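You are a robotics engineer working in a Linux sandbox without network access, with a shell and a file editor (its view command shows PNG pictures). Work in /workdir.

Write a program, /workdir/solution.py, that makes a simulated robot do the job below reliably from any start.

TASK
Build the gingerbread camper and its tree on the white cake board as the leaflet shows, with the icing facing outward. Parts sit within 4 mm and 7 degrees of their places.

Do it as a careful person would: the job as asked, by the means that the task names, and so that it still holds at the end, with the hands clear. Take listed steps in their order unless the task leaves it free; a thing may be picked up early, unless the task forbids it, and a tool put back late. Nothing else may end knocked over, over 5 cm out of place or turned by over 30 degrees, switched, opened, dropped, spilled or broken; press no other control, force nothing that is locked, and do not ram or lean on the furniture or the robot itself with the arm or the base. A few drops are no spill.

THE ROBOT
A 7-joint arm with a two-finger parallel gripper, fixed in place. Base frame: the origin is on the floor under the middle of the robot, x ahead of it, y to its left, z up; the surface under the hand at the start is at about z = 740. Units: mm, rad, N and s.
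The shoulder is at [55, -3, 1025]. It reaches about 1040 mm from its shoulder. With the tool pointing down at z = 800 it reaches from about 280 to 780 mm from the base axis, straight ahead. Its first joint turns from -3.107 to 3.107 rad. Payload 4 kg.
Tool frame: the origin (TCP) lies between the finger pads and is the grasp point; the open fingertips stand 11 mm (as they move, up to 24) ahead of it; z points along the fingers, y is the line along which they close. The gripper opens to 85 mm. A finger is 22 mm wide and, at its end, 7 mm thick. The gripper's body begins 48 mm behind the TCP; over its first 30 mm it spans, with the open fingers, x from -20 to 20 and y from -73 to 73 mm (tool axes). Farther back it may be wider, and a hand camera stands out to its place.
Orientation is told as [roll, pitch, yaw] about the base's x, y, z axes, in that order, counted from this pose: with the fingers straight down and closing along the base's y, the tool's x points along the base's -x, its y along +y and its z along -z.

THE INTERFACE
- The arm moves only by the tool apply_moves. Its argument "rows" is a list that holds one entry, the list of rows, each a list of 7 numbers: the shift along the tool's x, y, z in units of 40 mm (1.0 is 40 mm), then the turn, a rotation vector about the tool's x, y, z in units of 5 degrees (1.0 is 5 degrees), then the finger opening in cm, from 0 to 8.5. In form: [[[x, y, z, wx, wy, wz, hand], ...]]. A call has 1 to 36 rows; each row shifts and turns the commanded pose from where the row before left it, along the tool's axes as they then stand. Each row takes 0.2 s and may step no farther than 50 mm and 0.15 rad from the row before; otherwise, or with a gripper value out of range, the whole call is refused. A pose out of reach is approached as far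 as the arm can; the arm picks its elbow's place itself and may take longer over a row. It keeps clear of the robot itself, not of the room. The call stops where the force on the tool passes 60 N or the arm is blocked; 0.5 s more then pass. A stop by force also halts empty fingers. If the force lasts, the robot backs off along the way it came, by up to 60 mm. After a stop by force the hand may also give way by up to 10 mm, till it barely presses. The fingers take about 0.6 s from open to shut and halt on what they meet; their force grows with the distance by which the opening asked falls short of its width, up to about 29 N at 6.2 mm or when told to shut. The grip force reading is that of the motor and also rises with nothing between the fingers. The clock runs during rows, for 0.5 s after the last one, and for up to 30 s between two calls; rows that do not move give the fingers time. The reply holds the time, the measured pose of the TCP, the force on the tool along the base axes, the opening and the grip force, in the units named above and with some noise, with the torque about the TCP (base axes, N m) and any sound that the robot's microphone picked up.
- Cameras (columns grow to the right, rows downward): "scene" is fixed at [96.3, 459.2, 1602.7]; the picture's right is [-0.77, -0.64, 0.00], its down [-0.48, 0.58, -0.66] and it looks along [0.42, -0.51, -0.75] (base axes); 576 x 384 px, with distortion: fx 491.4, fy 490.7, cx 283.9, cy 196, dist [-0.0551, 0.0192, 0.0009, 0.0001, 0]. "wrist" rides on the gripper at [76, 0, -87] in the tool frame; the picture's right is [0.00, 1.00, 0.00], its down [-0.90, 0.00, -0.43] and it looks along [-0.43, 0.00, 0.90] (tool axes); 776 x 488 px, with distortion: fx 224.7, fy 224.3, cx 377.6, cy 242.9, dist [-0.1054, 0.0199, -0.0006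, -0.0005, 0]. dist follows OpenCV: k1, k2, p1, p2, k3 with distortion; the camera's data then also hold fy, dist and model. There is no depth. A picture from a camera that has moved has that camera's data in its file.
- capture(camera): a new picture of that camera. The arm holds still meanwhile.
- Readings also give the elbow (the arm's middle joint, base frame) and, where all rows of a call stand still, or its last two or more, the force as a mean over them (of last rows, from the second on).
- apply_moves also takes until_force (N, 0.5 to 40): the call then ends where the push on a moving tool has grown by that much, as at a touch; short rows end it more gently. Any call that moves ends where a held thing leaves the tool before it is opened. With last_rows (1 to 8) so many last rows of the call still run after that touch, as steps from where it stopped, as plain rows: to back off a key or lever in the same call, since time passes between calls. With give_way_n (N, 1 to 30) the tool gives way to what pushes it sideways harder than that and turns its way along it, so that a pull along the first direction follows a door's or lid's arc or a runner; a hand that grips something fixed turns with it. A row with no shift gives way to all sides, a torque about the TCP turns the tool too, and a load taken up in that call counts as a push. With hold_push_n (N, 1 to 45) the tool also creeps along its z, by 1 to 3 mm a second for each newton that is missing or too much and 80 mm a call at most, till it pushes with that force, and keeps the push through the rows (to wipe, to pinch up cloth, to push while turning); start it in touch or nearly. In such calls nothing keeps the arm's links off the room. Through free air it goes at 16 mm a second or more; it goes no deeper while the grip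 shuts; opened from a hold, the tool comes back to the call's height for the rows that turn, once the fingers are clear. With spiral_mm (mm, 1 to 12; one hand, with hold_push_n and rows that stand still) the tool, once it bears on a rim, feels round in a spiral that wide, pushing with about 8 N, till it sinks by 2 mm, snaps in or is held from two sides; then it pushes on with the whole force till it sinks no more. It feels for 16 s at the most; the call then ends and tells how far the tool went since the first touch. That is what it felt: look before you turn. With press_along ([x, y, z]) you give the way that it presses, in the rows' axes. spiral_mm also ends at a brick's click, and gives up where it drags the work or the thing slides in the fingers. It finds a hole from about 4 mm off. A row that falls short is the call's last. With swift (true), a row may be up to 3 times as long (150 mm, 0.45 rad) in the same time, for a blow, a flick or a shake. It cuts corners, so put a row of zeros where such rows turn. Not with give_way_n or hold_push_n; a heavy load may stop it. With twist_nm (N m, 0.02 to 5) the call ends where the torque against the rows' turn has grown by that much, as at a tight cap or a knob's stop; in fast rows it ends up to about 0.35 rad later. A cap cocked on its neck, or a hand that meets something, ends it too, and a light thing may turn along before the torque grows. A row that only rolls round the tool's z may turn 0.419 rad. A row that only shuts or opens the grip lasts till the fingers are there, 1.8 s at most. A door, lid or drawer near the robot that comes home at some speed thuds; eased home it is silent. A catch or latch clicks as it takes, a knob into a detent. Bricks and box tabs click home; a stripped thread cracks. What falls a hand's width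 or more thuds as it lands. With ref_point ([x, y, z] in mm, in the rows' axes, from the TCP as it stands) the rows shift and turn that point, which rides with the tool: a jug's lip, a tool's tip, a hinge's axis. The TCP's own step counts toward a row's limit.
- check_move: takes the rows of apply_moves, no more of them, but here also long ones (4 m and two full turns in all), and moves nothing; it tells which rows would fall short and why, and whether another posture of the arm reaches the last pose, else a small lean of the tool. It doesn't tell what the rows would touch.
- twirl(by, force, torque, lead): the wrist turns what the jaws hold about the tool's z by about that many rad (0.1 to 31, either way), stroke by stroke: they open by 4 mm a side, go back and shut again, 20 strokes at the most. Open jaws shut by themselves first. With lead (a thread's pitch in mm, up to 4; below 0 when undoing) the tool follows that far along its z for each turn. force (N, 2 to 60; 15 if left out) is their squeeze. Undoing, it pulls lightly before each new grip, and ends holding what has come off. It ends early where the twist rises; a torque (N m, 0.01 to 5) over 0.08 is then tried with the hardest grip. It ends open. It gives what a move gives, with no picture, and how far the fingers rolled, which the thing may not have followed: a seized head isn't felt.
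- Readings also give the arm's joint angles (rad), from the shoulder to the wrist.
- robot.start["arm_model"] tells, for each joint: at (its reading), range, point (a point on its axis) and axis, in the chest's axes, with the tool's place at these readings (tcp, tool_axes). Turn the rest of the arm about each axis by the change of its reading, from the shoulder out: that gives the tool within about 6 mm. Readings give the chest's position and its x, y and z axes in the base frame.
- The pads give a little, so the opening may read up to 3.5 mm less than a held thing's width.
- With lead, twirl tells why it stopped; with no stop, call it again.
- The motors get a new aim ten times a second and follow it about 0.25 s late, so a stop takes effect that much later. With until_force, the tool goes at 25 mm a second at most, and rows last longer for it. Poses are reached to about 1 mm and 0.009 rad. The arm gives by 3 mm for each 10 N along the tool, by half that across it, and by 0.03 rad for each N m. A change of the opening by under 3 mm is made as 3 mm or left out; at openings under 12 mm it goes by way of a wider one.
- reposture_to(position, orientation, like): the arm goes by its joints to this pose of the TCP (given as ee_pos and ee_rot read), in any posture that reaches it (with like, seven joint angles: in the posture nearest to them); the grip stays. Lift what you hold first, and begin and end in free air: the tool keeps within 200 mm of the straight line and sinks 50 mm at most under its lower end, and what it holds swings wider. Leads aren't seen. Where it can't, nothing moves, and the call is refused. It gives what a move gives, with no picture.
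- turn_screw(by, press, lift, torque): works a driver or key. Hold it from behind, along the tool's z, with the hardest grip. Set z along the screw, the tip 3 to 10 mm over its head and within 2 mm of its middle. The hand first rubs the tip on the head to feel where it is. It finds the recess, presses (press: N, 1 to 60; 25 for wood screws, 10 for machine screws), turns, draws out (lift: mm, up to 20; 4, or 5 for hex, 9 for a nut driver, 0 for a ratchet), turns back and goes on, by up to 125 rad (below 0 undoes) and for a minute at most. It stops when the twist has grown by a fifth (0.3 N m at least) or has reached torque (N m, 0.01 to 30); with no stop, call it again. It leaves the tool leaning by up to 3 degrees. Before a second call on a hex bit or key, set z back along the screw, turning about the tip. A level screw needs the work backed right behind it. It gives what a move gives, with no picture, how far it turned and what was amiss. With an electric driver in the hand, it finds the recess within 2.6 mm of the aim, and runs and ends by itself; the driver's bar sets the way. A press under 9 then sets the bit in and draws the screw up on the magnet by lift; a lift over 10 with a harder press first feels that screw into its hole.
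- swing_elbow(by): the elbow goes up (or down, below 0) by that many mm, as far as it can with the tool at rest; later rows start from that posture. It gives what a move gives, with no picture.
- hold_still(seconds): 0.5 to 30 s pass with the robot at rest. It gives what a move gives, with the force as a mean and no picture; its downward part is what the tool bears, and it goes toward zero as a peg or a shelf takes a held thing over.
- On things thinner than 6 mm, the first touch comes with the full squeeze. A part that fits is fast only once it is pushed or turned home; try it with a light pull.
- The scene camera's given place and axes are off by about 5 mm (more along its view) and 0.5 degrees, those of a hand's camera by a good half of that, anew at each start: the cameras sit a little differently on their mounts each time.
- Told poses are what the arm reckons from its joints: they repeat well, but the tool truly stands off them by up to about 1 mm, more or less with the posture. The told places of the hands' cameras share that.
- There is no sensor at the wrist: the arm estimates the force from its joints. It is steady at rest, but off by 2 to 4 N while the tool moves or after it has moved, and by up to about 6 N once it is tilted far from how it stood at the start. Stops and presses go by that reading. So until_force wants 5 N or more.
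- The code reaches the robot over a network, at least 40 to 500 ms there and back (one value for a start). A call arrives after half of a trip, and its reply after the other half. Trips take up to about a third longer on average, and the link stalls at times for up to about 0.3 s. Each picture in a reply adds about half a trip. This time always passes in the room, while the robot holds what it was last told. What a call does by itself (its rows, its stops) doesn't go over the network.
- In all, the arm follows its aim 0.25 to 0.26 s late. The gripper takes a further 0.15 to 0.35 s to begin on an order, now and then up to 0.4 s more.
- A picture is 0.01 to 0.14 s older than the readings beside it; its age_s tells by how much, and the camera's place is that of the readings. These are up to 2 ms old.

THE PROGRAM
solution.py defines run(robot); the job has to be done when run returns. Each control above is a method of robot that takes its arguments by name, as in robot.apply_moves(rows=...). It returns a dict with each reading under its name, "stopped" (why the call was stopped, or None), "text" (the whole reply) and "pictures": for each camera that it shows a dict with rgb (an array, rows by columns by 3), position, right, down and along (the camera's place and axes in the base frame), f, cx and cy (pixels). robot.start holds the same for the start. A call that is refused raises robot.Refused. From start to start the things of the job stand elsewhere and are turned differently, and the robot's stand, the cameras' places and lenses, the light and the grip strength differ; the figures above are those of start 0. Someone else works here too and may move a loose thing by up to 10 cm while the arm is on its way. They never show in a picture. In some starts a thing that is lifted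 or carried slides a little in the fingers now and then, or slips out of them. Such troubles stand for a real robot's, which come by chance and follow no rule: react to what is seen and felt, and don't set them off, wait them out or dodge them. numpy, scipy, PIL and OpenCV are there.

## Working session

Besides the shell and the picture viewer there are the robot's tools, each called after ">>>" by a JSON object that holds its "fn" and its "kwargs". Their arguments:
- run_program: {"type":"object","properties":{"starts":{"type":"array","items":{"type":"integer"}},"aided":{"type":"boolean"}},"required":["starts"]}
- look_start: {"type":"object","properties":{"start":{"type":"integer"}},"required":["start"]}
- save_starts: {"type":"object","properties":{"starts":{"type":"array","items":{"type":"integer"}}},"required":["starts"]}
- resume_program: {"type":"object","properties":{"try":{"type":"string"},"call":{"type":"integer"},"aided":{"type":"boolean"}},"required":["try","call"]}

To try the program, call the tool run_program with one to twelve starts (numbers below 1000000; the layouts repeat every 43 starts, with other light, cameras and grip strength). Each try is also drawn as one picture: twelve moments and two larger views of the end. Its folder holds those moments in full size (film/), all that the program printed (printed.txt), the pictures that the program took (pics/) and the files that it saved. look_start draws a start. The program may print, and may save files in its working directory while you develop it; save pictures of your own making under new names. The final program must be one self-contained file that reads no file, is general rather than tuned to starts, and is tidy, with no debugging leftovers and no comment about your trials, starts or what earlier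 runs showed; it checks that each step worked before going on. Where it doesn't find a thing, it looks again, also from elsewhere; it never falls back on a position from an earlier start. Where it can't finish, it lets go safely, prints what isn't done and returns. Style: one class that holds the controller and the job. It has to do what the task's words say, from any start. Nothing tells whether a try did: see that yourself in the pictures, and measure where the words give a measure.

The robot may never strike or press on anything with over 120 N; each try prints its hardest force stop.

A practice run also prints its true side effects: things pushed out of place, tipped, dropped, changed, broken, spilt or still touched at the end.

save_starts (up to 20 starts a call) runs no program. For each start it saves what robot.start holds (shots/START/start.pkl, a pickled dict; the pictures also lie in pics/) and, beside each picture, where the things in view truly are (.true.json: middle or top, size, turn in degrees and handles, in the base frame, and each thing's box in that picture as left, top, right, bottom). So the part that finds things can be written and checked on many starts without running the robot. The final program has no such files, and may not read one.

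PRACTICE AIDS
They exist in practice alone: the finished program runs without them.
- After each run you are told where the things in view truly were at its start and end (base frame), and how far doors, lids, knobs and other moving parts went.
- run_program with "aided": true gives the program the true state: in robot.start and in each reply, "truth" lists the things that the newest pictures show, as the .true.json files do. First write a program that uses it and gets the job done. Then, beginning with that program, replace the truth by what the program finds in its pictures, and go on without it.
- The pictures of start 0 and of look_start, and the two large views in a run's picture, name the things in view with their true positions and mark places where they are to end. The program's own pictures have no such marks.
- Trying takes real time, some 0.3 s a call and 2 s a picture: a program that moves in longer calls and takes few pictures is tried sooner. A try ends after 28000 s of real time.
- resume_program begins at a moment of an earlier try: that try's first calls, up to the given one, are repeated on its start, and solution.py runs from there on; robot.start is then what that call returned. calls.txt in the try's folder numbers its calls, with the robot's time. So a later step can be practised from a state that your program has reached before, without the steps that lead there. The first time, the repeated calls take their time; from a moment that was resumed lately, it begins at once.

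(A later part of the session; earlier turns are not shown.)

>>> {"fn": "run_program", "kwargs": {"starts": [2,3,4,8,9,12,14,15,16,18,19,43], "aided": true}}

```text
start 2: the program ran to its end; ended at 550 s after 366 calls; force stops 0; side effects: none; picture: runs/026_start2/film.png
truly, at the start (base frame, mm): slotted cake board middle [521.0, -448.0, 751.0], turned -143.0 degrees; door side cookie middle [608.0, -79.0, 801.0], turned -140.0 degrees; window side cookie middle [656.0, -137.0, 801.0], turned 40.0 degrees; end wall cookie middle [742.0, -163.0, 793.0], turned -140.0 degrees; chocolate wheel cookie middle [277.0, -545.0, 771.0], turned -127.0 degrees; end wall cookie middle [668.0, -225.0, 793.0], turned -140.0 degrees; chocolate wheel cookie middle [221.0, -619.0, 771.0], turned -127.0 degrees; roof cookie middle [375.0, -306.0, 751.0], turned -174.0 degrees; red gumdrop middle [180.0, -599.0, 772.0], turned -127.0 degrees; green gumdrop middle [246.0, -511.0, 772.0], turned -127.0 degrees; yellow gumdrop middle [213.0, -555.0, 772.0], turned -127.0 degrees; forked tree cookie middle [321.0, -578.0, 792.0], turned -127.0 degrees; pointed tree cookie middle [265.0, -652.0, 796.0], turned -127.0 degrees; small cookie holder middle [257.0, -588.0, 751.0], turned -127.0 degrees
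truly, at the end (base frame, mm): slotted cake board middle [521.0, -448.0, 751.0], turned -143.0 degrees; door side cookie middle [528.0, -397.0, 801.0], turned -143.0 degrees; window side cookie middle [572.0, -456.0, 801.0], turned 37.0 degrees; end wall cookie middle [500.0, -463.0, 793.0], turned -53.0 degrees; chocolate wheel cookie middle [536.0, -371.0, 771.0], turned -143.0 degrees; roof cookie middle [550.0, -425.0, 855.0], turned -143.0 degrees; red gumdrop middle [591.0, -396.0, 861.0], turned -83.0 degrees; green gumdrop middle [497.0, -438.0, 861.0], turned -114.0 degrees; yellow gumdrop middle [522.0, -473.0, 861.0], turned -114.0 degrees; forked tree cookie middle [446.0, -504.0, 792.0], turned 37.0 degrees; pointed tree cookie middle [446.0, -504.0, 809.0], turned -53.0 degrees; leaflet middle [700.0, -650.0, 873.0], turned -128.0 degrees; small cookie holder middle [257.0, -588.0, 751.0], turned -127.0 degrees

start 3: the program ran to its end; ended at 631 s after 356 calls; force stops 0; side effects: none; picture: runs/026_start3/film.png
truly, at the start (base frame, mm): slotted cake board middle [350.0, -362.0, 751.0], turned -25.0 degrees; door side cookie middle [519.0, -175.0, 801.0], turned -134.0 degrees; window side cookie middle [573.0, -227.0, 801.0], turned 46.0 degrees; end wall cookie middle [660.0, -245.0, 793.0], turned -134.0 degrees; chocolate wheel cookie middle [67.0, -507.0, 771.0], turned -129.0 degrees; end wall cookie middle [593.0, -314.0, 793.0], turned -134.0 degrees; chocolate wheel cookie middle [9.0, -578.0, 771.0], turned -129.0 degrees; roof cookie middle [227.0, -627.0, 751.0], turned -166.0 degrees; red gumdrop middle [-32.0, -557.0, 772.0], turned -129.0 degrees; green gumdrop middle [37.0, -472.0, 772.0],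 turned -129.0 degrees; yellow gumdrop middle [3.0, -514.0, 772.0], turned -129.0 degrees; forked tree cookie middle [109.0, -541.0, 792.0], turned -129.0 degrees; pointed tree cookie middle [52.0, -613.0, 796.0], turned -129.0 degrees; small cookie holder middle [46.0, -549.0, 751.0], turned -129.0 degrees
truly, at the end (base frame, mm): slotted cake board middle [350.0, -362.0, 751.0], turned -25.0 degrees; door side cookie middle [302.0, -380.0, 801.0], turned -26.0 degrees; window side cookie middle [333.0, -313.0, 801.0], turned 155.0 degrees; chocolate wheel cookie middle [320.0, -289.0, 771.0], turned 155.0 degrees; end wall cookie middle [261.0, -319.0, 793.0], turned -115.0 degrees; roof cookie middle [317.0, -346.0, 855.0], turned -25.0 degrees; red gumdrop middle [272.0, -325.0, 861.0], turned -85.0 degrees; green gumdrop middle [353.0, -388.0, 861.0], turned -85.0 degrees; yellow gumdrop middle [371.0, -347.0, 861.0], turned -84.0 degrees; forked tree cookie middle [435.0, -402.0, 792.0], turned -25.0 degrees; pointed tree cookie middle [435.0, -402.0, 809.0], turned -115.0 degrees; leaflet middle [602.0, -522.0, 873.0], turned -139.0 degrees; small cookie holder middle [46.0, -549.0, 751.0], turned -129.0 degrees; large cookie holder middle [573.0, -227.0, 751.0], turned -134.0 degrees

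start 4: the program ran to its end; ended at 547 s after 384 calls; force stops 0; side effects: none; picture: runs/026_start4/film.png
truly, at the start (base frame, mm): slotted cake board middle [500.0, -84.0, 751.0], turned -82.0 degrees; door side cookie middle [430.0, 212.0, 801.0], turned -77.0 degrees; window side cookie middle [503.0, 229.0, 801.0], turned 103.0 degrees; end wall cookie middle [565.0, 293.0, 793.0], turned -77.0 degrees; chocolate wheel cookie middle [360.0, -340.0, 771.0], turned -86.0 degrees; end wall cookie middle [587.0, 199.0, 793.0], turned -77.0 degrees; chocolate wheel cookie middle [367.0, -432.0, 771.0], turned -86.0 degrees; roof cookie middle [563.0, -352.0, 751.0], turned 2.0 degrees; red gumdrop middle [323.0, -445.0, 772.0], turned -86.0 degrees; green gumdrop middle [315.0, -335.0, 772.0], turned -86.0 degrees; yellow gumdrop middle [319.0, -390.0, 772.0], turned -86.0 degrees; forked tree cookie middle [415.0, -336.0, 792.0], turned -86.0 degrees; pointed tree cookie middle [422.0, -428.0, 796.0], turned -86.0 degrees; leaflet middle [793.0, -2.0, 873.0], turned -90.0 degrees; large cookie holder middle [503.0, 229.0, 751.0], turned -77.0 degrees
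truly, at the end (base frame, mm): slotted cake board middle [500.0, -84.0, 751.0], turned -82.0 degrees; door side cookie middle [458.0, -53.0, 801.0], turned -82.0 degrees; window side cookie middle [531.0, -42.0, 801.0], turned 98.0 degrees; end wall cookie middle [503.0, -108.0, 793.0], turned 8.0 degrees; chocolate wheel cookie middle [439.0, -34.0, 771.0], turned -82.0 degrees; roof cookie middle [494.0, -48.0, 855.0], turned -82.0 degrees; red gumdrop middle [487.0, 1.0, 861.0], turned -22.0 degrees; green gumdrop middle [479.0, -102.0, 861.0], turned -52.0 degrees; yellow gumdrop middle [523.0, -96.0, 861.0], turned -51.0 degrees; forked tree cookie middle [513.0, -176.0, 792.0], turned -82.0 degrees; pointed tree cookie middle [513.0, -177.0, 809.0], turned 8.0 degrees; small cookie holder middle [374.0, -385.0, 751.0], turned -86.0 degrees; leaflet middle [793.0, -2.0, 873.0], turned -90.0 degrees; large cookie holder middle [503.0, 229.0, 751.0], turned -77.0 degrees

start 8: the program ran to its end; ended at 470 s after 350 calls; force stops 0; side effects: none; picture: runs/026_start8/film.png
truly, at the start (base frame, mm): slotted cake board middle [504.0, -127.0, 751.0], turned -163.0 degrees; door side cookie middle [403.0, 141.0, 801.0], turned -68.0 degrees; window side cookie middle [472.0, 169.0, 801.0], turned 112.0 degrees; end wall cookie middle [525.0, 241.0, 793.0], turned -68.0 degrees; chocolate wheel cookie middle [422.0, -399.0, 771.0], turned -76.0 degrees; end wall cookie middle [560.0, 152.0, 793.0], turned -68.0 degrees; chocolate wheel cookie middle [443.0, -488.0, 771.0], turned -76.0 degrees; roof cookie middle [628.0, -444.0, 751.0], turned 106.0 degrees; red gumdrop middle [402.0, -507.0, 772.0], turned -76.0 degrees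; green gumdrop middle [376.0, -400.0, 772.0], turned -76.0 degrees; yellow gumdrop middle [389.0, -454.0, 772.0], turned -76.0 degrees; forked tree cookie middle [475.0, -386.0, 792.0], turned -76.0 degrees; pointed tree cookie middle [497.0, -475.0, 796.0], turned -76.0 degrees; small cookie holder middle [442.0, -441.0, 751.0], turned -76.0 degrees
truly, at the end (base frame, mm): slotted cake board middle [504.0, -127.0, 751.0], turned -163.0 degrees; door side cookie middle [529.0, -80.0, 801.0], turned -163.0 degrees; window side cookie middle [550.0, -152.0, 801.0], turned 17.0 degrees; end wall cookie middle [480.0, -134.0, 793.0], turned -73.0 degrees; chocolate wheel cookie middle [544.0, -60.0, 771.0], turned -163.0 degrees; roof cookie middle [540.0, -115.0, 855.0], turned -163.0 degrees; red gumdrop middle [589.0, -101.0, 861.0], turned -42.0 degrees; green gumdrop middle [487.0, -109.0, 861.0], turned -43.0 degrees; yellow gumdrop middle [500.0, -151.0, 861.0], turned -43.0 degrees; forked tree cookie middle [415.0, -153.0, 792.0], turned 17.0 degrees; pointed tree cookie middle [416.0, -153.0, 809.0], turned -73.0 degrees; small cookie holder middle [442.0, -441.0, 751.0], turned -76.0 degrees; leaflet middle [858.0, -191.0, 873.0], turned -84.0 degrees; large cookie holder middle [472.0, 169.0, 751.0], turned -68.0 degrees

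start 9: the program ran to its end; ended at 585 s after 348 calls; force stops 0; side effects: none; picture: runs/026_start9/film.png
truly, at the start (base frame, mm): slotted cake board middle [312.0, -374.0, 751.0], turned -123.0 degrees; door side cookie middle [589.0, -191.0, 801.0], turned -137.0 degrees; window side cookie middle [640.0, -246.0, 801.0], turned 43.0 degrees; end wall cookie middle [727.0, -268.0, 793.0], turned -137.0 degrees; chocolate wheel cookie middle [121.0, -534.0, 771.0], turned -143.0 degrees; end wall cookie middle [656.0, -334.0, 793.0], turned -137.0 degrees; chocolate wheel cookie middle [47.0, -589.0, 771.0], turned -143.0 degrees; roof cookie middle [245.0, -727.0, 751.0], turned 106.0 degrees; red gumdrop middle [13.0, -558.0, 772.0], turned -143.0 degrees; green gumdrop middle [102.0, -492.0, 772.0], turned -143.0 degrees; yellow gumdrop middle [57.0, -525.0, 772.0], turned -143.0 degrees; forked tree cookie middle [154.0, -578.0, 792.0], turned -143.0 degrees; pointed tree cookie middle [80.0, -633.0, 796.0], turned -143.0 degrees; large cookie holder middle [640.0, -246.0, 751.0], turned -137.0 degrees
truly, at the end (base frame, mm): slotted cake board middle [312.0, -374.0, 751.0], turned -123.0 degrees; door side cookie middle [301.0, -322.0, 801.0], turned -123.0 degrees; window side cookie middle [363.0, -363.0, 801.0], turned 58.0 degrees; end wall cookie middle [299.0, -395.0, 793.0], turned -32.0 degrees; chocolate wheel cookie middle [299.0, -296.0, 771.0], turned -122.0 degrees; roof cookie middle [332.0, -343.0, 855.0], turned -123.0 degrees; red gumdrop middle [359.0, -301.0, 861.0], turned -93.0 degrees; green gumdrop middle [286.0, -373.0, 861.0], turned -124.0 degrees; yellow gumdrop middle [323.0, -397.0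, 861.0], turned -124.0 degrees; forked tree cookie middle [262.0, -452.0, 792.0], turned -123.0 degrees; pointed tree cookie middle [262.0, -452.0, 809.0], turned -32.0 degrees; small cookie holder middle [90.0, -569.0, 751.0], turned -143.0 degrees

start 12: the program ran to its end; ended at 529 s after 358 calls; force stops 0; side effects: none; picture: runs/026_start12/film.png
truly, at the start (base frame, mm): slotted cake board middle [296.0, -442.0, 751.0], turned 128.0 degrees; door side cookie middle [478.0, -114.0, 801.0], turned -125.0 degrees; window side cookie middle [539.0, -157.0, 801.0], turned 55.0 degrees; end wall cookie middle [628.0, -162.0, 793.0], turned -125.0 degrees; chocolate wheel cookie middle [138.0, -550.0, 771.0], turned -147.0 degrees; end wall cookie middle [572.0, -240.0, 793.0], turned -125.0 degrees; chocolate wheel cookie middle [61.0, -601.0, 771.0], turned -147.0 degrees; roof cookie middle [246.0, -731.0, 751.0], turned -135.0 degrees; red gumdrop middle [29.0, -568.0, 772.0], turned -147.0 degrees; green gumdrop middle [121.0, -508.0, 772.0], turned -147.0 degrees; yellow gumdrop middle [75.0, -538.0, 772.0], turned -147.0 degrees; forked tree cookie middle [168.0, -596.0, 792.0], turned -147.0 degrees; pointed tree cookie middle [91.0, -647.0, 796.0], turned -147.0 degrees; small cookie holder middle [105.0, -584.0, 751.0], turned -147.0 degrees
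truly, at the end (base frame, mm): slotted cake board middle [296.0, -442.0, 751.0], turned 128.0 degrees; door side cookie middle [348.0, -449.0, 801.0], turned 128.0 degrees; window side cookie middle [290.0, -494.0, 801.0], turned -52.0 degrees; chocolate wheel cookie middle [291.0, -521.0, 771.0], turned 128.0 degrees; chocolate wheel cookie middle [374.0, -456.0, 771.0], turned 128.0 degrees; roof cookie middle [319.0, -472.0, 855.0], turned 128.0 degrees; red gumdrop middle [350.0, -512.0, 861.0], turned -113.0 degrees; green gumdrop middle [306.0, -419.0, 861.0], turned -111.0 degrees; yellow gumdrop middle [271.0, -446.0, 861.0], turned -113.0 degrees; forked tree cookie middle [239.0, -369.0, 792.0], turned -52.0 degrees; pointed tree cookie middle [239.0, -369.0, 809.0], turned -142.0 degrees; small cookie holder middle [105.0, -584.0, 751.0], turned -147.0 degrees; leaflet middle [592.0, -578.0, 873.0], turned -124.0 degrees

start 14: the program ran to its end; ended at 571 s after 349 calls; force stops 0; side effects: none; picture: runs/026_start14/film.png
truly, at the start (base frame, mm): slotted cake board middle [311.0, -438.0, 751.0], turned -89.0 degrees; door side cookie middle [499.0, -204.0, 801.0], turned -121.0 degrees; window side cookie middle [563.0, -243.0, 801.0], turned 59.0 degrees; end wall cookie middle [652.0, -241.0, 793.0], turned -121.0 degrees; chocolate wheel cookie middle [82.0, -575.0, 771.0], turned -138.0 degrees; end wall cookie middle [602.0, -323.0, 793.0], turned -121.0 degrees; chocolate wheel cookie middle [14.0, -637.0, 771.0], turned -138.0 degrees; roof cookie middle [167.0, -765.0, 751.0], turned -55.0 degrees; red gumdrop middle [-23.0, -610.0, 772.0], turned -138.0 degrees; green gumdrop middle [58.0, -536.0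, 772.0], turned -138.0 degrees; yellow gumdrop middle [17.0, -573.0, 772.0], turned -138.0 degrees; forked tree cookie middle [119.0, -616.0, 792.0], turned -138.0 degrees; pointed tree cookie middle [51.0, -678.0, 796.0], turned -138.0 degrees; large cookie holder middle [563.0, -243.0, 751.0], turned -121.0 degrees; camping bowl middle [640.0, -60.0, 764.0], turned -135.0 degrees; camping bowl middle [643.0, 85.0, 764.0], turned -135.0 degrees
truly, at the end (base frame, mm): slotted cake board middle [311.0, -438.0, 751.0], turned -89.0 degrees; door side cookie middle [273.0, -401.0, 801.0], turned -89.0 degrees; window side cookie middle [347.0, -400.0, 801.0], turned 91.0 degrees; end wall cookie middle [312.0, -463.0, 793.0], turned 1.0 degrees; chocolate wheel cookie middle [362.0, -378.0, 771.0], turned -89.0 degrees; chocolate wheel cookie middle [257.0, -380.0, 771.0], turned -89.0 degrees; roof cookie middle [311.0, -401.0, 855.0], turned -89.0 degrees; red gumdrop middle [310.0, -352.0, 861.0], turned -89.0 degrees; green gumdrop middle [289.0, -452.0, 861.0], turned -120.0 degrees; yellow gumdrop middle [334.0, -451.0, 861.0], turned -89.0 degrees; forked tree cookie middle [312.0, -531.0, 792.0], turned -89.0 degrees; pointed tree cookie middle [313.0, -531.0, 809.0], turned 1.0 degrees; small cookie holder middle [54.0, -613.0, 751.0], turned -138.0 degrees; leaflet middle [525.0, -687.0, 873.0], turned -136.0 degrees; large cookie holder middle [563.0, -243.0, 751.0], turned -121.0 degrees

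start 15: the program ran to its end; ended at 457 s after 348 calls; force stops 0; side effects: none; picture: runs/026_start15/film.png
truly, at the start (base frame, mm): slotted cake board middle [379.0, -303.0, 751.0], turned -147.0 degrees; door side cookie middle [528.0, -65.0, 801.0], turned -116.0 degrees; window side cookie middle [595.0, -97.0, 801.0], turned 64.0 degrees; end wall cookie middle [684.0, -86.0, 793.0], turned -116.0 degrees; chocolate wheel cookie middle [135.0, -389.0, 771.0], turned -143.0 degrees; end wall cookie middle [642.0, -173.0, 793.0], turned -116.0 degrees; chocolate wheel cookie middle [62.0, -445.0, 771.0], turned -143.0 degrees; roof cookie middle [235.0, -623.0, 751.0], turned -83.0 degrees; red gumdrop middle [28.0, -414.0, 772.0], turned -143.0 degrees; green gumdrop middle [116.0, -348.0, 772.0], turned -143.0 degrees; yellow gumdrop middle [72.0, -381.0, 772.0], turned -143.0 degrees; forked tree cookie middle [169.0, -433.0, 792.0], turned -143.0 degrees; pointed tree cookie middle [95.0, -489.0, 796.0], turned -143.0 degrees; small cookie holder middle [105.0, -425.0, 751.0], turned -143.0 degrees; leaflet middle [579.0, -496.0, 873.0], turned -143.0 degrees
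truly, at the end (base frame, mm): slotted cake board middle [379.0, -303.0, 751.0], turned -147.0 degrees; door side cookie middle [390.0, -251.0, 801.0], turned -147.0 degrees; window side cookie middle [431.0, -313.0, 801.0], turned 33.0 degrees; end wall cookie middle [358.0, -316.0, 793.0], turned -57.0 degrees; chocolate wheel cookie middle [400.0, -226.0, 771.0], turned -147.0 degrees; roof cookie middle [411.0, -282.0, 855.0], turned -147.0 degrees; red gumdrop middle [454.0, -255.0, 861.0], turned -87.0 degrees; green gumdrop middle [358.0, -291.0, 861.0], turned -117.0 degrees; yellow gumdrop middle [382.0, -328.0, 861.0], turned -118.0 degrees; forked tree cookie middle [302.0, -354.0, 792.0], turned 33.0 degrees; pointed tree cookie middle [302.0, -354.0, 809.0], turned -57.0 degrees; leaflet middle [579.0, -496.0, 873.0], turned -143.0 degrees; small cookie holder middle [105.0, -425.0, 751.0], turned -143.0 degrees; large cookie holder middle [595.0, -97.0, 751.0], turned -116.0 degrees

start 16: the program ran to its end; ended at 699 s after 402 calls; force stops 0; side effects: none; picture: runs/026_start16/film.png
truly, at the start (base frame, mm): slotted cake board middle [517.0, -146.0, 751.0], turned -103.0 degrees; door side cookie middle [513.0, 161.0, 801.0], turned -100.0 degrees; window side cookie middle [587.0, 147.0, 801.0], turned 80.0 degrees; end wall cookie middle [669.0, 181.0, 793.0], turned -100.0 degrees; chocolate wheel cookie middle [389.0, -399.0, 771.0], turned -94.0 degrees; end wall cookie middle [652.0, 87.0, 793.0], turned -100.0 degrees; chocolate wheel cookie middle [382.0, -491.0, 771.0], turned -94.0 degrees; roof cookie middle [580.0, -493.0, 751.0], turned 178.0 degrees; red gumdrop middle [337.0, -497.0, 772.0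], turned -94.0 degrees; green gumdrop middle [344.0, -387.0, 772.0], turned -94.0 degrees; yellow gumdrop middle [341.0, -442.0, 772.0], turned -94.0 degrees; forked tree cookie middle [443.0, -403.0, 792.0], turned -94.0 degrees; pointed tree cookie middle [437.0, -495.0, 796.0], turned -94.0 degrees; small cookie holder middle [395.0, -446.0, 751.0], turned -94.0 degrees
truly, at the end (base frame, mm): slotted cake board middle [517.0, -146.0, 751.0], turned -103.0 degrees; door side cookie middle [489.0, -102.0, 801.0], turned -103.0 degrees; window side cookie middle [561.0, -118.0, 801.0], turned 77.0 degrees; end wall cookie middle [511.0, -170.0, 793.0], turned -13.0 degrees; chocolate wheel cookie middle [479.0, -77.0, 771.0], turned -103.0 degrees; roof cookie middle [525.0, -110.0, 855.0], turned -103.0 degrees; red gumdrop middle [536.0, -62.0, 861.0], turned -42.0 degrees; green gumdrop middle [493.0, -154.0, 861.0], turned -42.0 degrees; yellow gumdrop middle [535.0, -163.0, 861.0], turned -41.0 degrees; forked tree cookie middle [496.0, -236.0, 792.0], turned -103.0 degrees; pointed tree cookie middle [497.0, -236.0, 809.0], turned -13.0 degrees; leaflet middle [769.0, -210.0, 873.0], turned -91.0 degrees; small cookie holder middle [395.0, -446.0, 751.0], turned -94.0 degrees; large cookie holder middle [587.0, 147.0, 751.0], turned -100.0 degrees

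start 18: the program ran to its end; ended at 675 s after 377 calls; force stops 0; side effects: none; picture: runs/026_start18/film.png
truly, at the start (base frame, mm): slotted cake board middle [370.0, -495.0, 751.0], turned 108.0 degrees; door side cookie middle [496.0, -230.0, 801.0], turned -134.0 degrees; window side cookie middle [551.0, -282.0, 801.0], turned 46.0 degrees; end wall cookie middle [638.0, -299.0, 793.0], turned -134.0 degrees; chocolate wheel cookie middle [201.0, -644.0, 771.0], turned -154.0 degrees; end wall cookie middle [572.0, -368.0, 793.0], turned -134.0 degrees; chocolate wheel cookie middle [118.0, -684.0, 771.0], turned -154.0 degrees; roof cookie middle [305.0, -836.0, 751.0], turned -156.0 degrees; red gumdrop middle [90.0, -648.0, 772.0], turned -154.0 degrees; green gumdrop middle [189.0, -600.0, 772.0], turned -154.0 degrees; yellow gumdrop middle [140.0, -624.0, 772.0], turned -154.0 degrees; forked tree cookie middle [225.0, -693.0, 792.0], turned -154.0 degrees; pointed tree cookie middle [142.0, -734.0, 796.0], turned -154.0 degrees; large cookie holder middle [551.0, -282.0, 751.0], turned -134.0 degrees
truly, at the end (base frame, mm): slotted cake board middle [370.0, -495.0, 751.0], turned 108.0 degrees; door side cookie middle [417.0, -519.0, 801.0], turned 108.0 degrees; window side cookie middle [346.0, -543.0, 801.0], turned -72.0 degrees; chocolate wheel cookie middle [338.0, -568.0, 771.0], turned -72.0 degrees; end wall cookie middle [401.0, -589.0, 793.0], turned 18.0 degrees; roof cookie middle [382.0, -531.0, 855.0], turned 108.0 degrees; red gumdrop middle [397.0, -579.0, 861.0], turned -132.0 degrees; green gumdrop middle [387.0, -476.0, 861.0], turned -132.0 degrees; yellow gumdrop middle [345.0, -490.0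, 861.0], turned -132.0 degrees; forked tree cookie middle [341.0, -407.0, 792.0], turned -72.0 degrees; pointed tree cookie middle [341.0, -408.0, 809.0], turned 18.0 degrees; small cookie holder middle [164.0, -673.0, 751.0], turned -154.0 degrees; leaflet middle [658.0, -702.0, 873.0], turned -126.0 degrees; large cookie holder middle [551.0, -282.0, 751.0], turned -134.0 degrees

start 19: the program ran to its end; ended at 570 s after 435 calls; force stops 0; side effects: none; picture: runs/026_start19/film.png
truly, at the start (base frame, mm): slotted cake board middle [287.0, -540.0, 751.0], turned -61.0 degrees; door side cookie middle [501.0, -235.0, 801.0], turned -140.0 degrees; window side cookie middle [549.0, -293.0, 801.0], turned 40.0 degrees; end wall cookie middle [634.0, -320.0, 793.0], turned -140.0 degrees; chocolate wheel cookie middle [83.0, -617.0, 771.0], turned -126.0 degrees; end wall cookie middle [561.0, -381.0, 793.0], turned -140.0 degrees; chocolate wheel cookie middle [30.0, -692.0, 771.0], turned -126.0 degrees; roof cookie middle [251.0, -836.0, 751.0], turned -108.0 degrees; red gumdrop middle [-12.0, -673.0, 772.0], turned -126.0 degrees; green gumdrop middle [52.0, -583.0, 772.0], turned -126.0 degrees; yellow gumdrop middle [20.0, -628.0, 772.0], turned -126.0 degrees; forked tree cookie middle [128.0, -649.0, 792.0], turned -126.0 degrees; pointed tree cookie middle [75.0, -724.0, 796.0], turned -126.0 degrees; small cookie holder middle [65.0, -660.0, 751.0], turned -126.0 degrees; large cookie holder middle [549.0, -293.0, 751.0], turned -140.0 degrees
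truly, at the end (base frame, mm): slotted cake board middle [287.0, -540.0, 751.0], turned -61.0 degrees; door side cookie middle [236.0, -526.0, 801.0], turned -61.0 degrees; window side cookie middle [301.0, -490.0, 801.0], turned 119.0 degrees; chocolate wheel cookie middle [305.0, -464.0, 771.0], turned 119.0 degrees; end wall cookie middle [239.0, -454.0, 793.0], turned -151.0 degrees; chocolate wheel cookie middle [212.0, -514.0, 771.0], turned 119.0 degrees; roof cookie middle [269.0, -508.0, 855.0], turned -61.0 degrees; red gumdrop middle [245.0, -464.0, 861.0], turned -92.0 degrees; green gumdrop middle [274.0, -563.0, 861.0], turned -92.0 degrees; yellow gumdrop middle [313.0, -542.0, 861.0], turned -90.0 degrees; forked tree cookie middle [332.0, -622.0, 792.0], turned -61.0 degrees; pointed tree cookie middle [331.0, -622.0, 809.0], turned -151.0 degrees; small cookie holder middle [65.0, -660.0, 751.0], turned -126.0 degrees; leaflet middle [610.0, -720.0, 873.0], turned -141.0 degrees

start 43: the program ran to its end; ended at 582 s after 351 calls; force stops 0; side effects: none; picture: runs/026_start43/film.png
truly, at the start (base frame, mm): slotted cake board middle [482.0, -109.0, 751.0], turned -18.0 degrees; door side cookie middle [454.0, 194.0, 801.0], turned -72.0 degrees; window side cookie middle [525.0, 218.0, 801.0], turned 108.0 degrees; end wall cookie middle [581.0, 287.0, 793.0], turned -72.0 degrees; chocolate wheel cookie middle [365.0, -360.0, 771.0], turned -93.0 degrees; end wall cookie middle [611.0, 196.0, 793.0], turned -72.0 degrees; chocolate wheel cookie middle [360.0, -452.0, 771.0], turned -93.0 degrees; roof cookie middle [569.0, -335.0, 751.0], turned 179.0 degrees; red gumdrop middle [314.0, -458.0, 772.0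], turned -93.0 degrees; green gumdrop middle [321.0, -349.0, 772.0], turned -93.0 degrees; yellow gumdrop middle [318.0, -404.0, 772.0], turned -93.0 degrees; forked tree cookie middle [420.0, -364.0, 792.0], turned -93.0 degrees; pointed tree cookie middle [415.0, -456.0, 796.0], turned -93.0 degrees; small cookie holder middle [373.0, -407.0, 751.0], turned -93.0 degrees
truly, at the end (base frame, mm): slotted cake board middle [482.0, -109.0, 751.0], turned -18.0 degrees; door side cookie middle [435.0, -133.0, 801.0], turned -18.0 degrees; window side cookie middle [459.0, -63.0, 801.0], turned 162.0 degrees; chocolate wheel cookie middle [443.0, -42.0, 771.0], turned -18.0 degrees; end wall cookie middle [388.0, -79.0, 793.0], turned -108.0 degrees; roof cookie middle [447.0, -98.0, 855.0], turned -18.0 degrees; red gumdrop middle [399.0, -82.0, 861.0], turned -47.0 degrees; green gumdrop middle [488.0, -135.0, 861.0], turned -48.0 degrees; yellow gumdrop middle [501.0, -93.0, 861.0], turned -48.0 degrees; forked tree cookie middle [571.0, -138.0, 792.0], turned -18.0 degrees; pointed tree cookie middle [571.0, -139.0, 809.0], turned 72.0 degrees; small cookie holder middle [373.0, -407.0, 751.0], turned -93.0 degrees; leaflet middle [787.0, -144.0, 873.0], turned -89.0 degrees
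```

```bash
cd /workdir; python3 dev/judge.py '026_*'
```

```text
026_start2 OK worst 1.9 closings 32 maxF 4.8 views 106
026_start3 OK worst 1.4 closings 24 maxF 5.6 views 106
     [] lag [-1.5 -2.6 -2.  -0.1  0.2  0.1] [] [-1.742, 0.632, -0.058, 1.264, 0.033, 1.246, 1.662]
026_start4 OK worst 2.3 closings 40 maxF 4.2 views 106
     [yellow gumdrop] lag [ 0.   0.7  2.6  0.4 -0.1  0.1] [] [-0.799, 0.651, 0.297, 1.747, -0.264, 0.785, 0.255]
026_start8 OK worst 2.2 closings 24 maxF 5.3 views 107
026_start9 OK worst 1.1 closings 24 maxF 6.4 views 106
     in-hand: [(61, 'roof', [-1.6, 0.2, 10.9], 0)]
026_start12 OK worst 1.5 closings 25 maxF 7.6 views 108
     [green gumdrop] PICK FAILED
026_start14 OK worst 1.1 closings 26 maxF 5.5 views 106
026_start15 OK worst 2.1 closings 25 maxF 6.9 views 107
     [rear wall] lag [-1.2  1.1  2.   0.6  0.   0.1] [] [-0.476, 0.897, -0.419, 1.063, 0.339, 1.253, 1.213]
026_start16 OK worst 1.1 closings 50 maxF 4.2 views 106
026_start18 OK worst 1.5 closings 25 maxF 7.4 views 117
     [roof] lag [ 0.1 -1.6  2.3  0.3  0.1  0. ] [] [-1.41, 1.162, -0.311, 0.394, 0.326, 0.998, 1.566]
     [roof] PICK FAILED
     [red gumdrop] stopped: stopped in row 7: the held thing left the tool; the commanded pose is now the measured one [-3.540e+01  2.512e+02 -1.230e+01 -2.000e-01  2.000e-01  1.820e+01] [2
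026_start19 OK worst 1.4 closings 55 maxF 4.0 views 113
     [] lag [-1.8 -1.6  1.   0.2  0.4 -0. ] [] [-1.772, 1.018, -0.503, 0.576, 0.415, 1.607, 1.525]
     [roof] lag [ 0.1 -1.9  2.4  0.1  0.4 -0.1] [] [-1.494, 1.182, -0.442, 0.403, 0.454, 1.054, 1.541]
     [roof] PICK FAILED
     [roof] LOST at lift
     [roof] PICK FAILED
     in-hand: [(64, 'roof', [-6.4, -1.0, 16.3], 0), (87, 'green gumdrop', [0.4, -0.5, -2.2], 15)]
026_start43 OK worst 1.5 closings 23 maxF 6.8 views 106
```

```bash
cd /workdir && ls && wc -l src/*.py && cat dev/mk.sh && cat src/a_models.py
```

```text
__pycache__
dev
pics
runs
shots
solution.py
src
start0
tmp
  219 src/a_models.py
  257 src/b_vision.py
  596 src/c_job.py
 1072 total
#!/bin/bash
cd /workdir
if [ "$1" = final ]; then cat src/a_models.py src/b_vision.py src/c_job.py | grep -v '#DBG' | cat -s > /tmp/s.py; python3 - <<'P'
import re
s=''.join(l for f in ('a_models','b_vision','c_job') for l in open(f'/workdir/src/{f}.py') if '#DBG' not in l)
s=re.sub(r'\n\n\n+(    )',r'\n\n\1',s); s=re.sub(r'\n\n\n\n+','\n\n\n',s)
open('/workdir/solution.py','w').write(s)
P
else cat src/a_models.py src/b_vision.py src/c_job.py > solution.py; fi
python3 -m py_compile solution.py && wc -l solution.py
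"""Builds the gingerbread camper and its tree on the cake board.

Lengths are in mm. A pose is a 4 x 4 matrix. Every thing of the kit has a shape model, which
is fitted to the edges in the wrist camera's pictures; that camera is calibrated on the board.
"""
from types import SimpleNamespace

import cv2
import numpy as np
from scipy.spatial.transform import Rotation

TABLE = 740.0
BASE_HEIGHT = 22.0
UP = np.array([0.0, 0.0, 1.0])

# For each kind of surface: its colour, and how far log(R/G), log(B/G) and log(brightness) stray.
COLOURS = {
    "table": ((135, 139, 118), (0.06, 0.07, 0.30)),
    "white": ((220, 217, 200), (0.08, 0.08, 0.22)),
    "wood": ((168, 141, 95), (0.06, 0.10, 0.32)),
    "cookie": ((116, 68, 41), (0.12, 0.14, 0.40)),
    "chocolate": ((58, 45, 36), (0.12, 0.12, 0.38)),
    "slot": ((84, 79, 69), (0.09, 0.09, 0.38)),
    "red": ((165, 52, 42), (0.28, 0.16, 0.38)),
    "yellow": ((186, 150, 32), (0.10, 0.40, 0.38)),
    "green": ((54, 122, 50), (0.20, 0.20, 0.38)),
    "fir": ((54, 86, 44), (0.15, 0.15, 0.42)),
    "blue": ((112, 142, 150), (0.13, 0.11, 0.35)),
    "hand": ((34, 33, 30), (0.10, 0.10, 0.40)),
}
COLOUR_INDEX = {name: index for index, name in enumerate(COLOURS)}
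PALETTE, PALETTE_SPREAD = np.array(list(COLOURS.values()), np.float32).transpose(1, 0, 2)


def pose(x=0.0, y=0.0, z=0.0, yaw=0.0, pitch=0.0, roll=0.0):
    """A pose from a place and angles in degrees: yaw, then pitch and roll about its own axes."""
    result = np.eye(4)
    result[:3, :3] = Rotation.from_euler("ZYX", [yaw, pitch, roll], degrees=True).as_matrix()
    result[:3, 3] = x, y, z
    return result


def nudge(vector):
    """A pose from a shift and a rotation vector in degrees."""
    result = np.eye(4)
    result[:3, :3] = cv2.Rodrigues(np.radians(np.asarray(vector[3:6], float)))[0]
    result[:3, 3] = vector[:3]
    return result


def difference(first, second):
    """The nudge that leads from the first pose to the second, in the first one's axes."""
    step = np.linalg.inv(first) @ second
    return np.r_[step[:3, 3], Rotation.from_matrix(step[:3, :3]).as_rotvec(degrees=True)]


def moved(frame, points):
    return np.asarray(points, float) @ frame[:3, :3].T + frame[:3, 3]


def shifted(frame, shift):
    result = frame.copy()
    result[:3, 3] += shift
    return result


def rectangle(x, y, width, height):
    return np.array([(-1, -1), (1, -1), (1, 1), (-1, 1)]) * (width / 2, height / 2) + (x, y)


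def arc(x, y, radius, first, last, count):
    angles = np.radians(np.linspace(first, last, count))
    return np.c_[x + radius * np.cos(angles), y + radius * np.sin(angles)]


def circle(radius, count=20):
    return arc(0, 0, radius, 0, 360, count + 1)[:-1]


def mirrored(right_half):
    half = np.asarray(right_half, float)
    return np.vstack([half, half[::-1] * (-1, 1)])


def patch(outline, level, colour, layer=0.0):
    """A flat face; layer lifts it in the depth test alone, to paint it over its ground."""
    return [(np.c_[outline, np.full(len(outline), float(level))], colour, layer)]


def band(lower, upper, colour):
    return [(np.array([lower[i - 1], lower[i], upper[i], upper[i - 1]]), colour, 0.0)
            for i in range(len(lower))]


def prism(outline, low, high, colour):
    bottom, top = patch(outline, low, colour)[0][0], patch(outline, high, colour)[0][0]
    return [(top, colour, 0.0), (bottom[::-1], colour, 0.0)] + band(bottom, top, colour)


def lathe(profile, colour, x=0.0, y=0.0, count=12):
    loops = [patch(circle(radius, count) + (x, y), level, colour)[0][0] for radius, level in profile]
    return [face for pair in zip(loops, loops[1:]) for face in band(*pair, colour)]


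def placed(frame, faces):
    return [(moved(frame, corners), colour, layer) for corners, colour, layer in faces]


def upright(faces):
    """Stands a flat drawing on its edge, with its upper face toward -y."""
    return placed(pose(roll=90), faces)


def make_shape(faces):
    """Prepares faces for drawing, and lays sample points along their edges."""
    loops, normals, samples = [], [], []
    for index, (corners, _, _) in enumerate(faces):
        following = np.roll(corners, -1, axis=0)
        normal = np.cross(corners, following).sum(axis=0)
        normals.append(normal / np.linalg.norm(normal))
        loop = []
        for start, end in zip(corners, following):
            length = np.linalg.norm(end - start)
            along = (end - start) / length
            loop.extend(np.linspace(start, end, int(length // 10) + 1, endpoint=False))
            count = max(1, round(length / (2.0 if length < 12 else 3.5)))
            outward = np.cross(along, normals[-1])
            samples.extend(np.r_[start + along * length * (k + 0.5) / count, along, outward, index]
                           for k in range(count))
        loops.append(np.array(loop))
    samples = np.array(samples)
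    return SimpleNamespace(
        corners=np.vstack(loops), ends=np.cumsum([0] + [len(loop) for loop in loops]),
        normals=np.array(normals), colours=np.array([COLOUR_INDEX[face[1]] for face in faces]),
        layers=np.array([face[2] for face in faces]), points=samples[:, :3],
        alongs=samples[:, 3:6], outwards=samples[:, 6:9], faces=samples[:, 9].astype(int))


def base_faces(width, depth, colour, slots):
    faces = prism(rectangle(0, 0, width, depth), -BASE_HEIGHT, 0, colour)
    for slot in slots:
        faces += patch(rectangle(*slot), -2, "slot", 2.2)
    return faces


def pane(x, y, width, height, colour):
    return (patch(rectangle(x, y, width + 5, height + 5), 4, "white", 0.1)
            + patch(rectangle(x, y, width, height), 4, colour, 0.2))


def side_faces(panes):
    def rounded(inset):
        return np.vstack([arc(66, 16, 16 - inset, -90, 0, 4), arc(48, 48, 34 - inset, 0, 90, 7)])

    outline = mirrored([(30, -12), (30, 0), *rounded(0), (15, 82), (15, 91)])
    faces = prism(outline, -3.5, 3.5, "cookie")
    faces += patch(mirrored(rounded(3.5)), 4, "white") + patch(mirrored(rounded(6.5)), 4, "cookie", 0.05)
    return upright(faces + [face for item in panes for face in pane(*item)])


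def wheel_faces():
    faces = (prism(circle(21.6), -5.4, -1.3, "chocolate") + prism(circle(21.6), 1.3, 5.4, "chocolate")
             + lathe([(21.4, -1.3), (21.4, 1.3)], "white", count=20))
    hub = patch(circle(8.1), 5.7, "white")
    return upright(faces + hub + placed(pose(roll=180), hub))


def roof_faces():
    faces = prism(rectangle(0, 0, 146, 100), 0, 7, "cookie")
    faces += patch(rectangle(0, 0, 143, 97), 7.5, "white") + patch(rectangle(0, 0, 137, 91), 7.5, "cookie", 0.1)
    faces += prism(rectangle(0, 0, 34, 26), 7, 23, "chocolate")
    for y in (-37, 37):
        faces += patch(rectangle(0, y, 32.5, 9), 7, "slot", 0.8)
    for x, y in RINGS.values():
        faces += lathe([(14, 7), (13.5, 10.5), (10.5, 10.5), (10, 7)], "white", x, y)
    return faces


def gumdrop_faces(colour):
    return (lathe([(9, 0), (8.7, 6), (7.5, 14), (6, 18), (3, 19.5)], colour, count=16)
            + patch(circle(3, 16), 19.5, colour))


def hand_faces(opening):
    """A generous outline of the gripper, which hides part of every wrist picture."""
    inner, tip = opening / 2, fingertip(opening)
    pad = [(inner, tip + 1), (inner, tip - 40), (inner + 17, tip - 40), (inner + 9, tip + 1)]
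    inner_link = [(inner + 1, tip - 38), (5, -80), (25, -80), (inner + 20, tip - 42)]
    outer_link = [(inner + 12, tip - 38), (50, -80), (78, -80), (inner + 36, tip - 42)]
    faces = placed(pose(yaw=90, roll=90), prism(np.array(pad), -12, 12, "hand")
                   + prism(np.array(inner_link), -20, 20, "hand") + prism(np.array(outer_link), -14, 14, "hand"))
    return faces + placed(pose(yaw=180), faces) + prism(rectangle(0, 0, 70, 80), -85, -66, "hand")


def fingertip(opening):
    """How far the fingertips stand ahead of the TCP."""
    return 24.0 - 13.0 * (opening / 85.0) ** 2.5


RINGS = {"yellow": (50, 22), "green": (50, -22), "red": (-50, 0)}
BOARD_SLOTS = [(-59, 52.5, 41.4, 12), (-59, -52.5, 41.4, 12), (-37, 37, 61, 7.7), (-37, -37, 61, 7.7),
               (-99, 0, 7.7, 37), (25, 0, 7.7, 37), (93, 0, 37, 7.7)]
END_OUTLINE = mirrored([(18, -12), (18, 0), (32, 0), (32, 75)])
TREE_BOUGHS = [(34, 0), (22, 30), (27, 30), (16, 58), (20, 58)]
FORKED_OUTLINE = mirrored([(18, -12), (18, 0), *TREE_BOUGHS, (13, 72), (4, 72), (4, 36)])
POINTED_OUTLINE = mirrored([(4, 36), (4, 0), *TREE_BOUGHS, (3, 94)])
SHAPES = {name: make_shape(faces) for name, faces in {
    "board": base_faces(280, 170, "white", BOARD_SLOTS) + patch(rectangle(0, -77.9, 260, 5.8), 0.2, "red"),
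    "large holder": base_faces(190, 200, "wood", []),
    "small holder": base_faces(180, 150, "wood", []),
    "wheel": wheel_faces(),
    "end wall": upright(prism(END_OUTLINE, -3.5, 3.5, "cookie") + pane(0, 51.5, 42, 23, "blue")),
    "window side": side_faces([(-34, 54, 44, 24, "blue"), (34, 54, 44, 24, "blue")]),
    "door side": side_faces([(-30, 54, 50, 23, "blue"), (34, 37, 27, 54, "red")]),
    "roof": roof_faces(),
    "forked tree": upright(prism(FORKED_OUTLINE, -3.5, 3.5, "fir")),
    "pointed tree": upright(prism(POINTED_OUTLINE, -3.5, 3.5, "fir")),
    **{f"{colour} gumdrop": gumdrop_faces(colour) for colour in RINGS},
}.items()}
```

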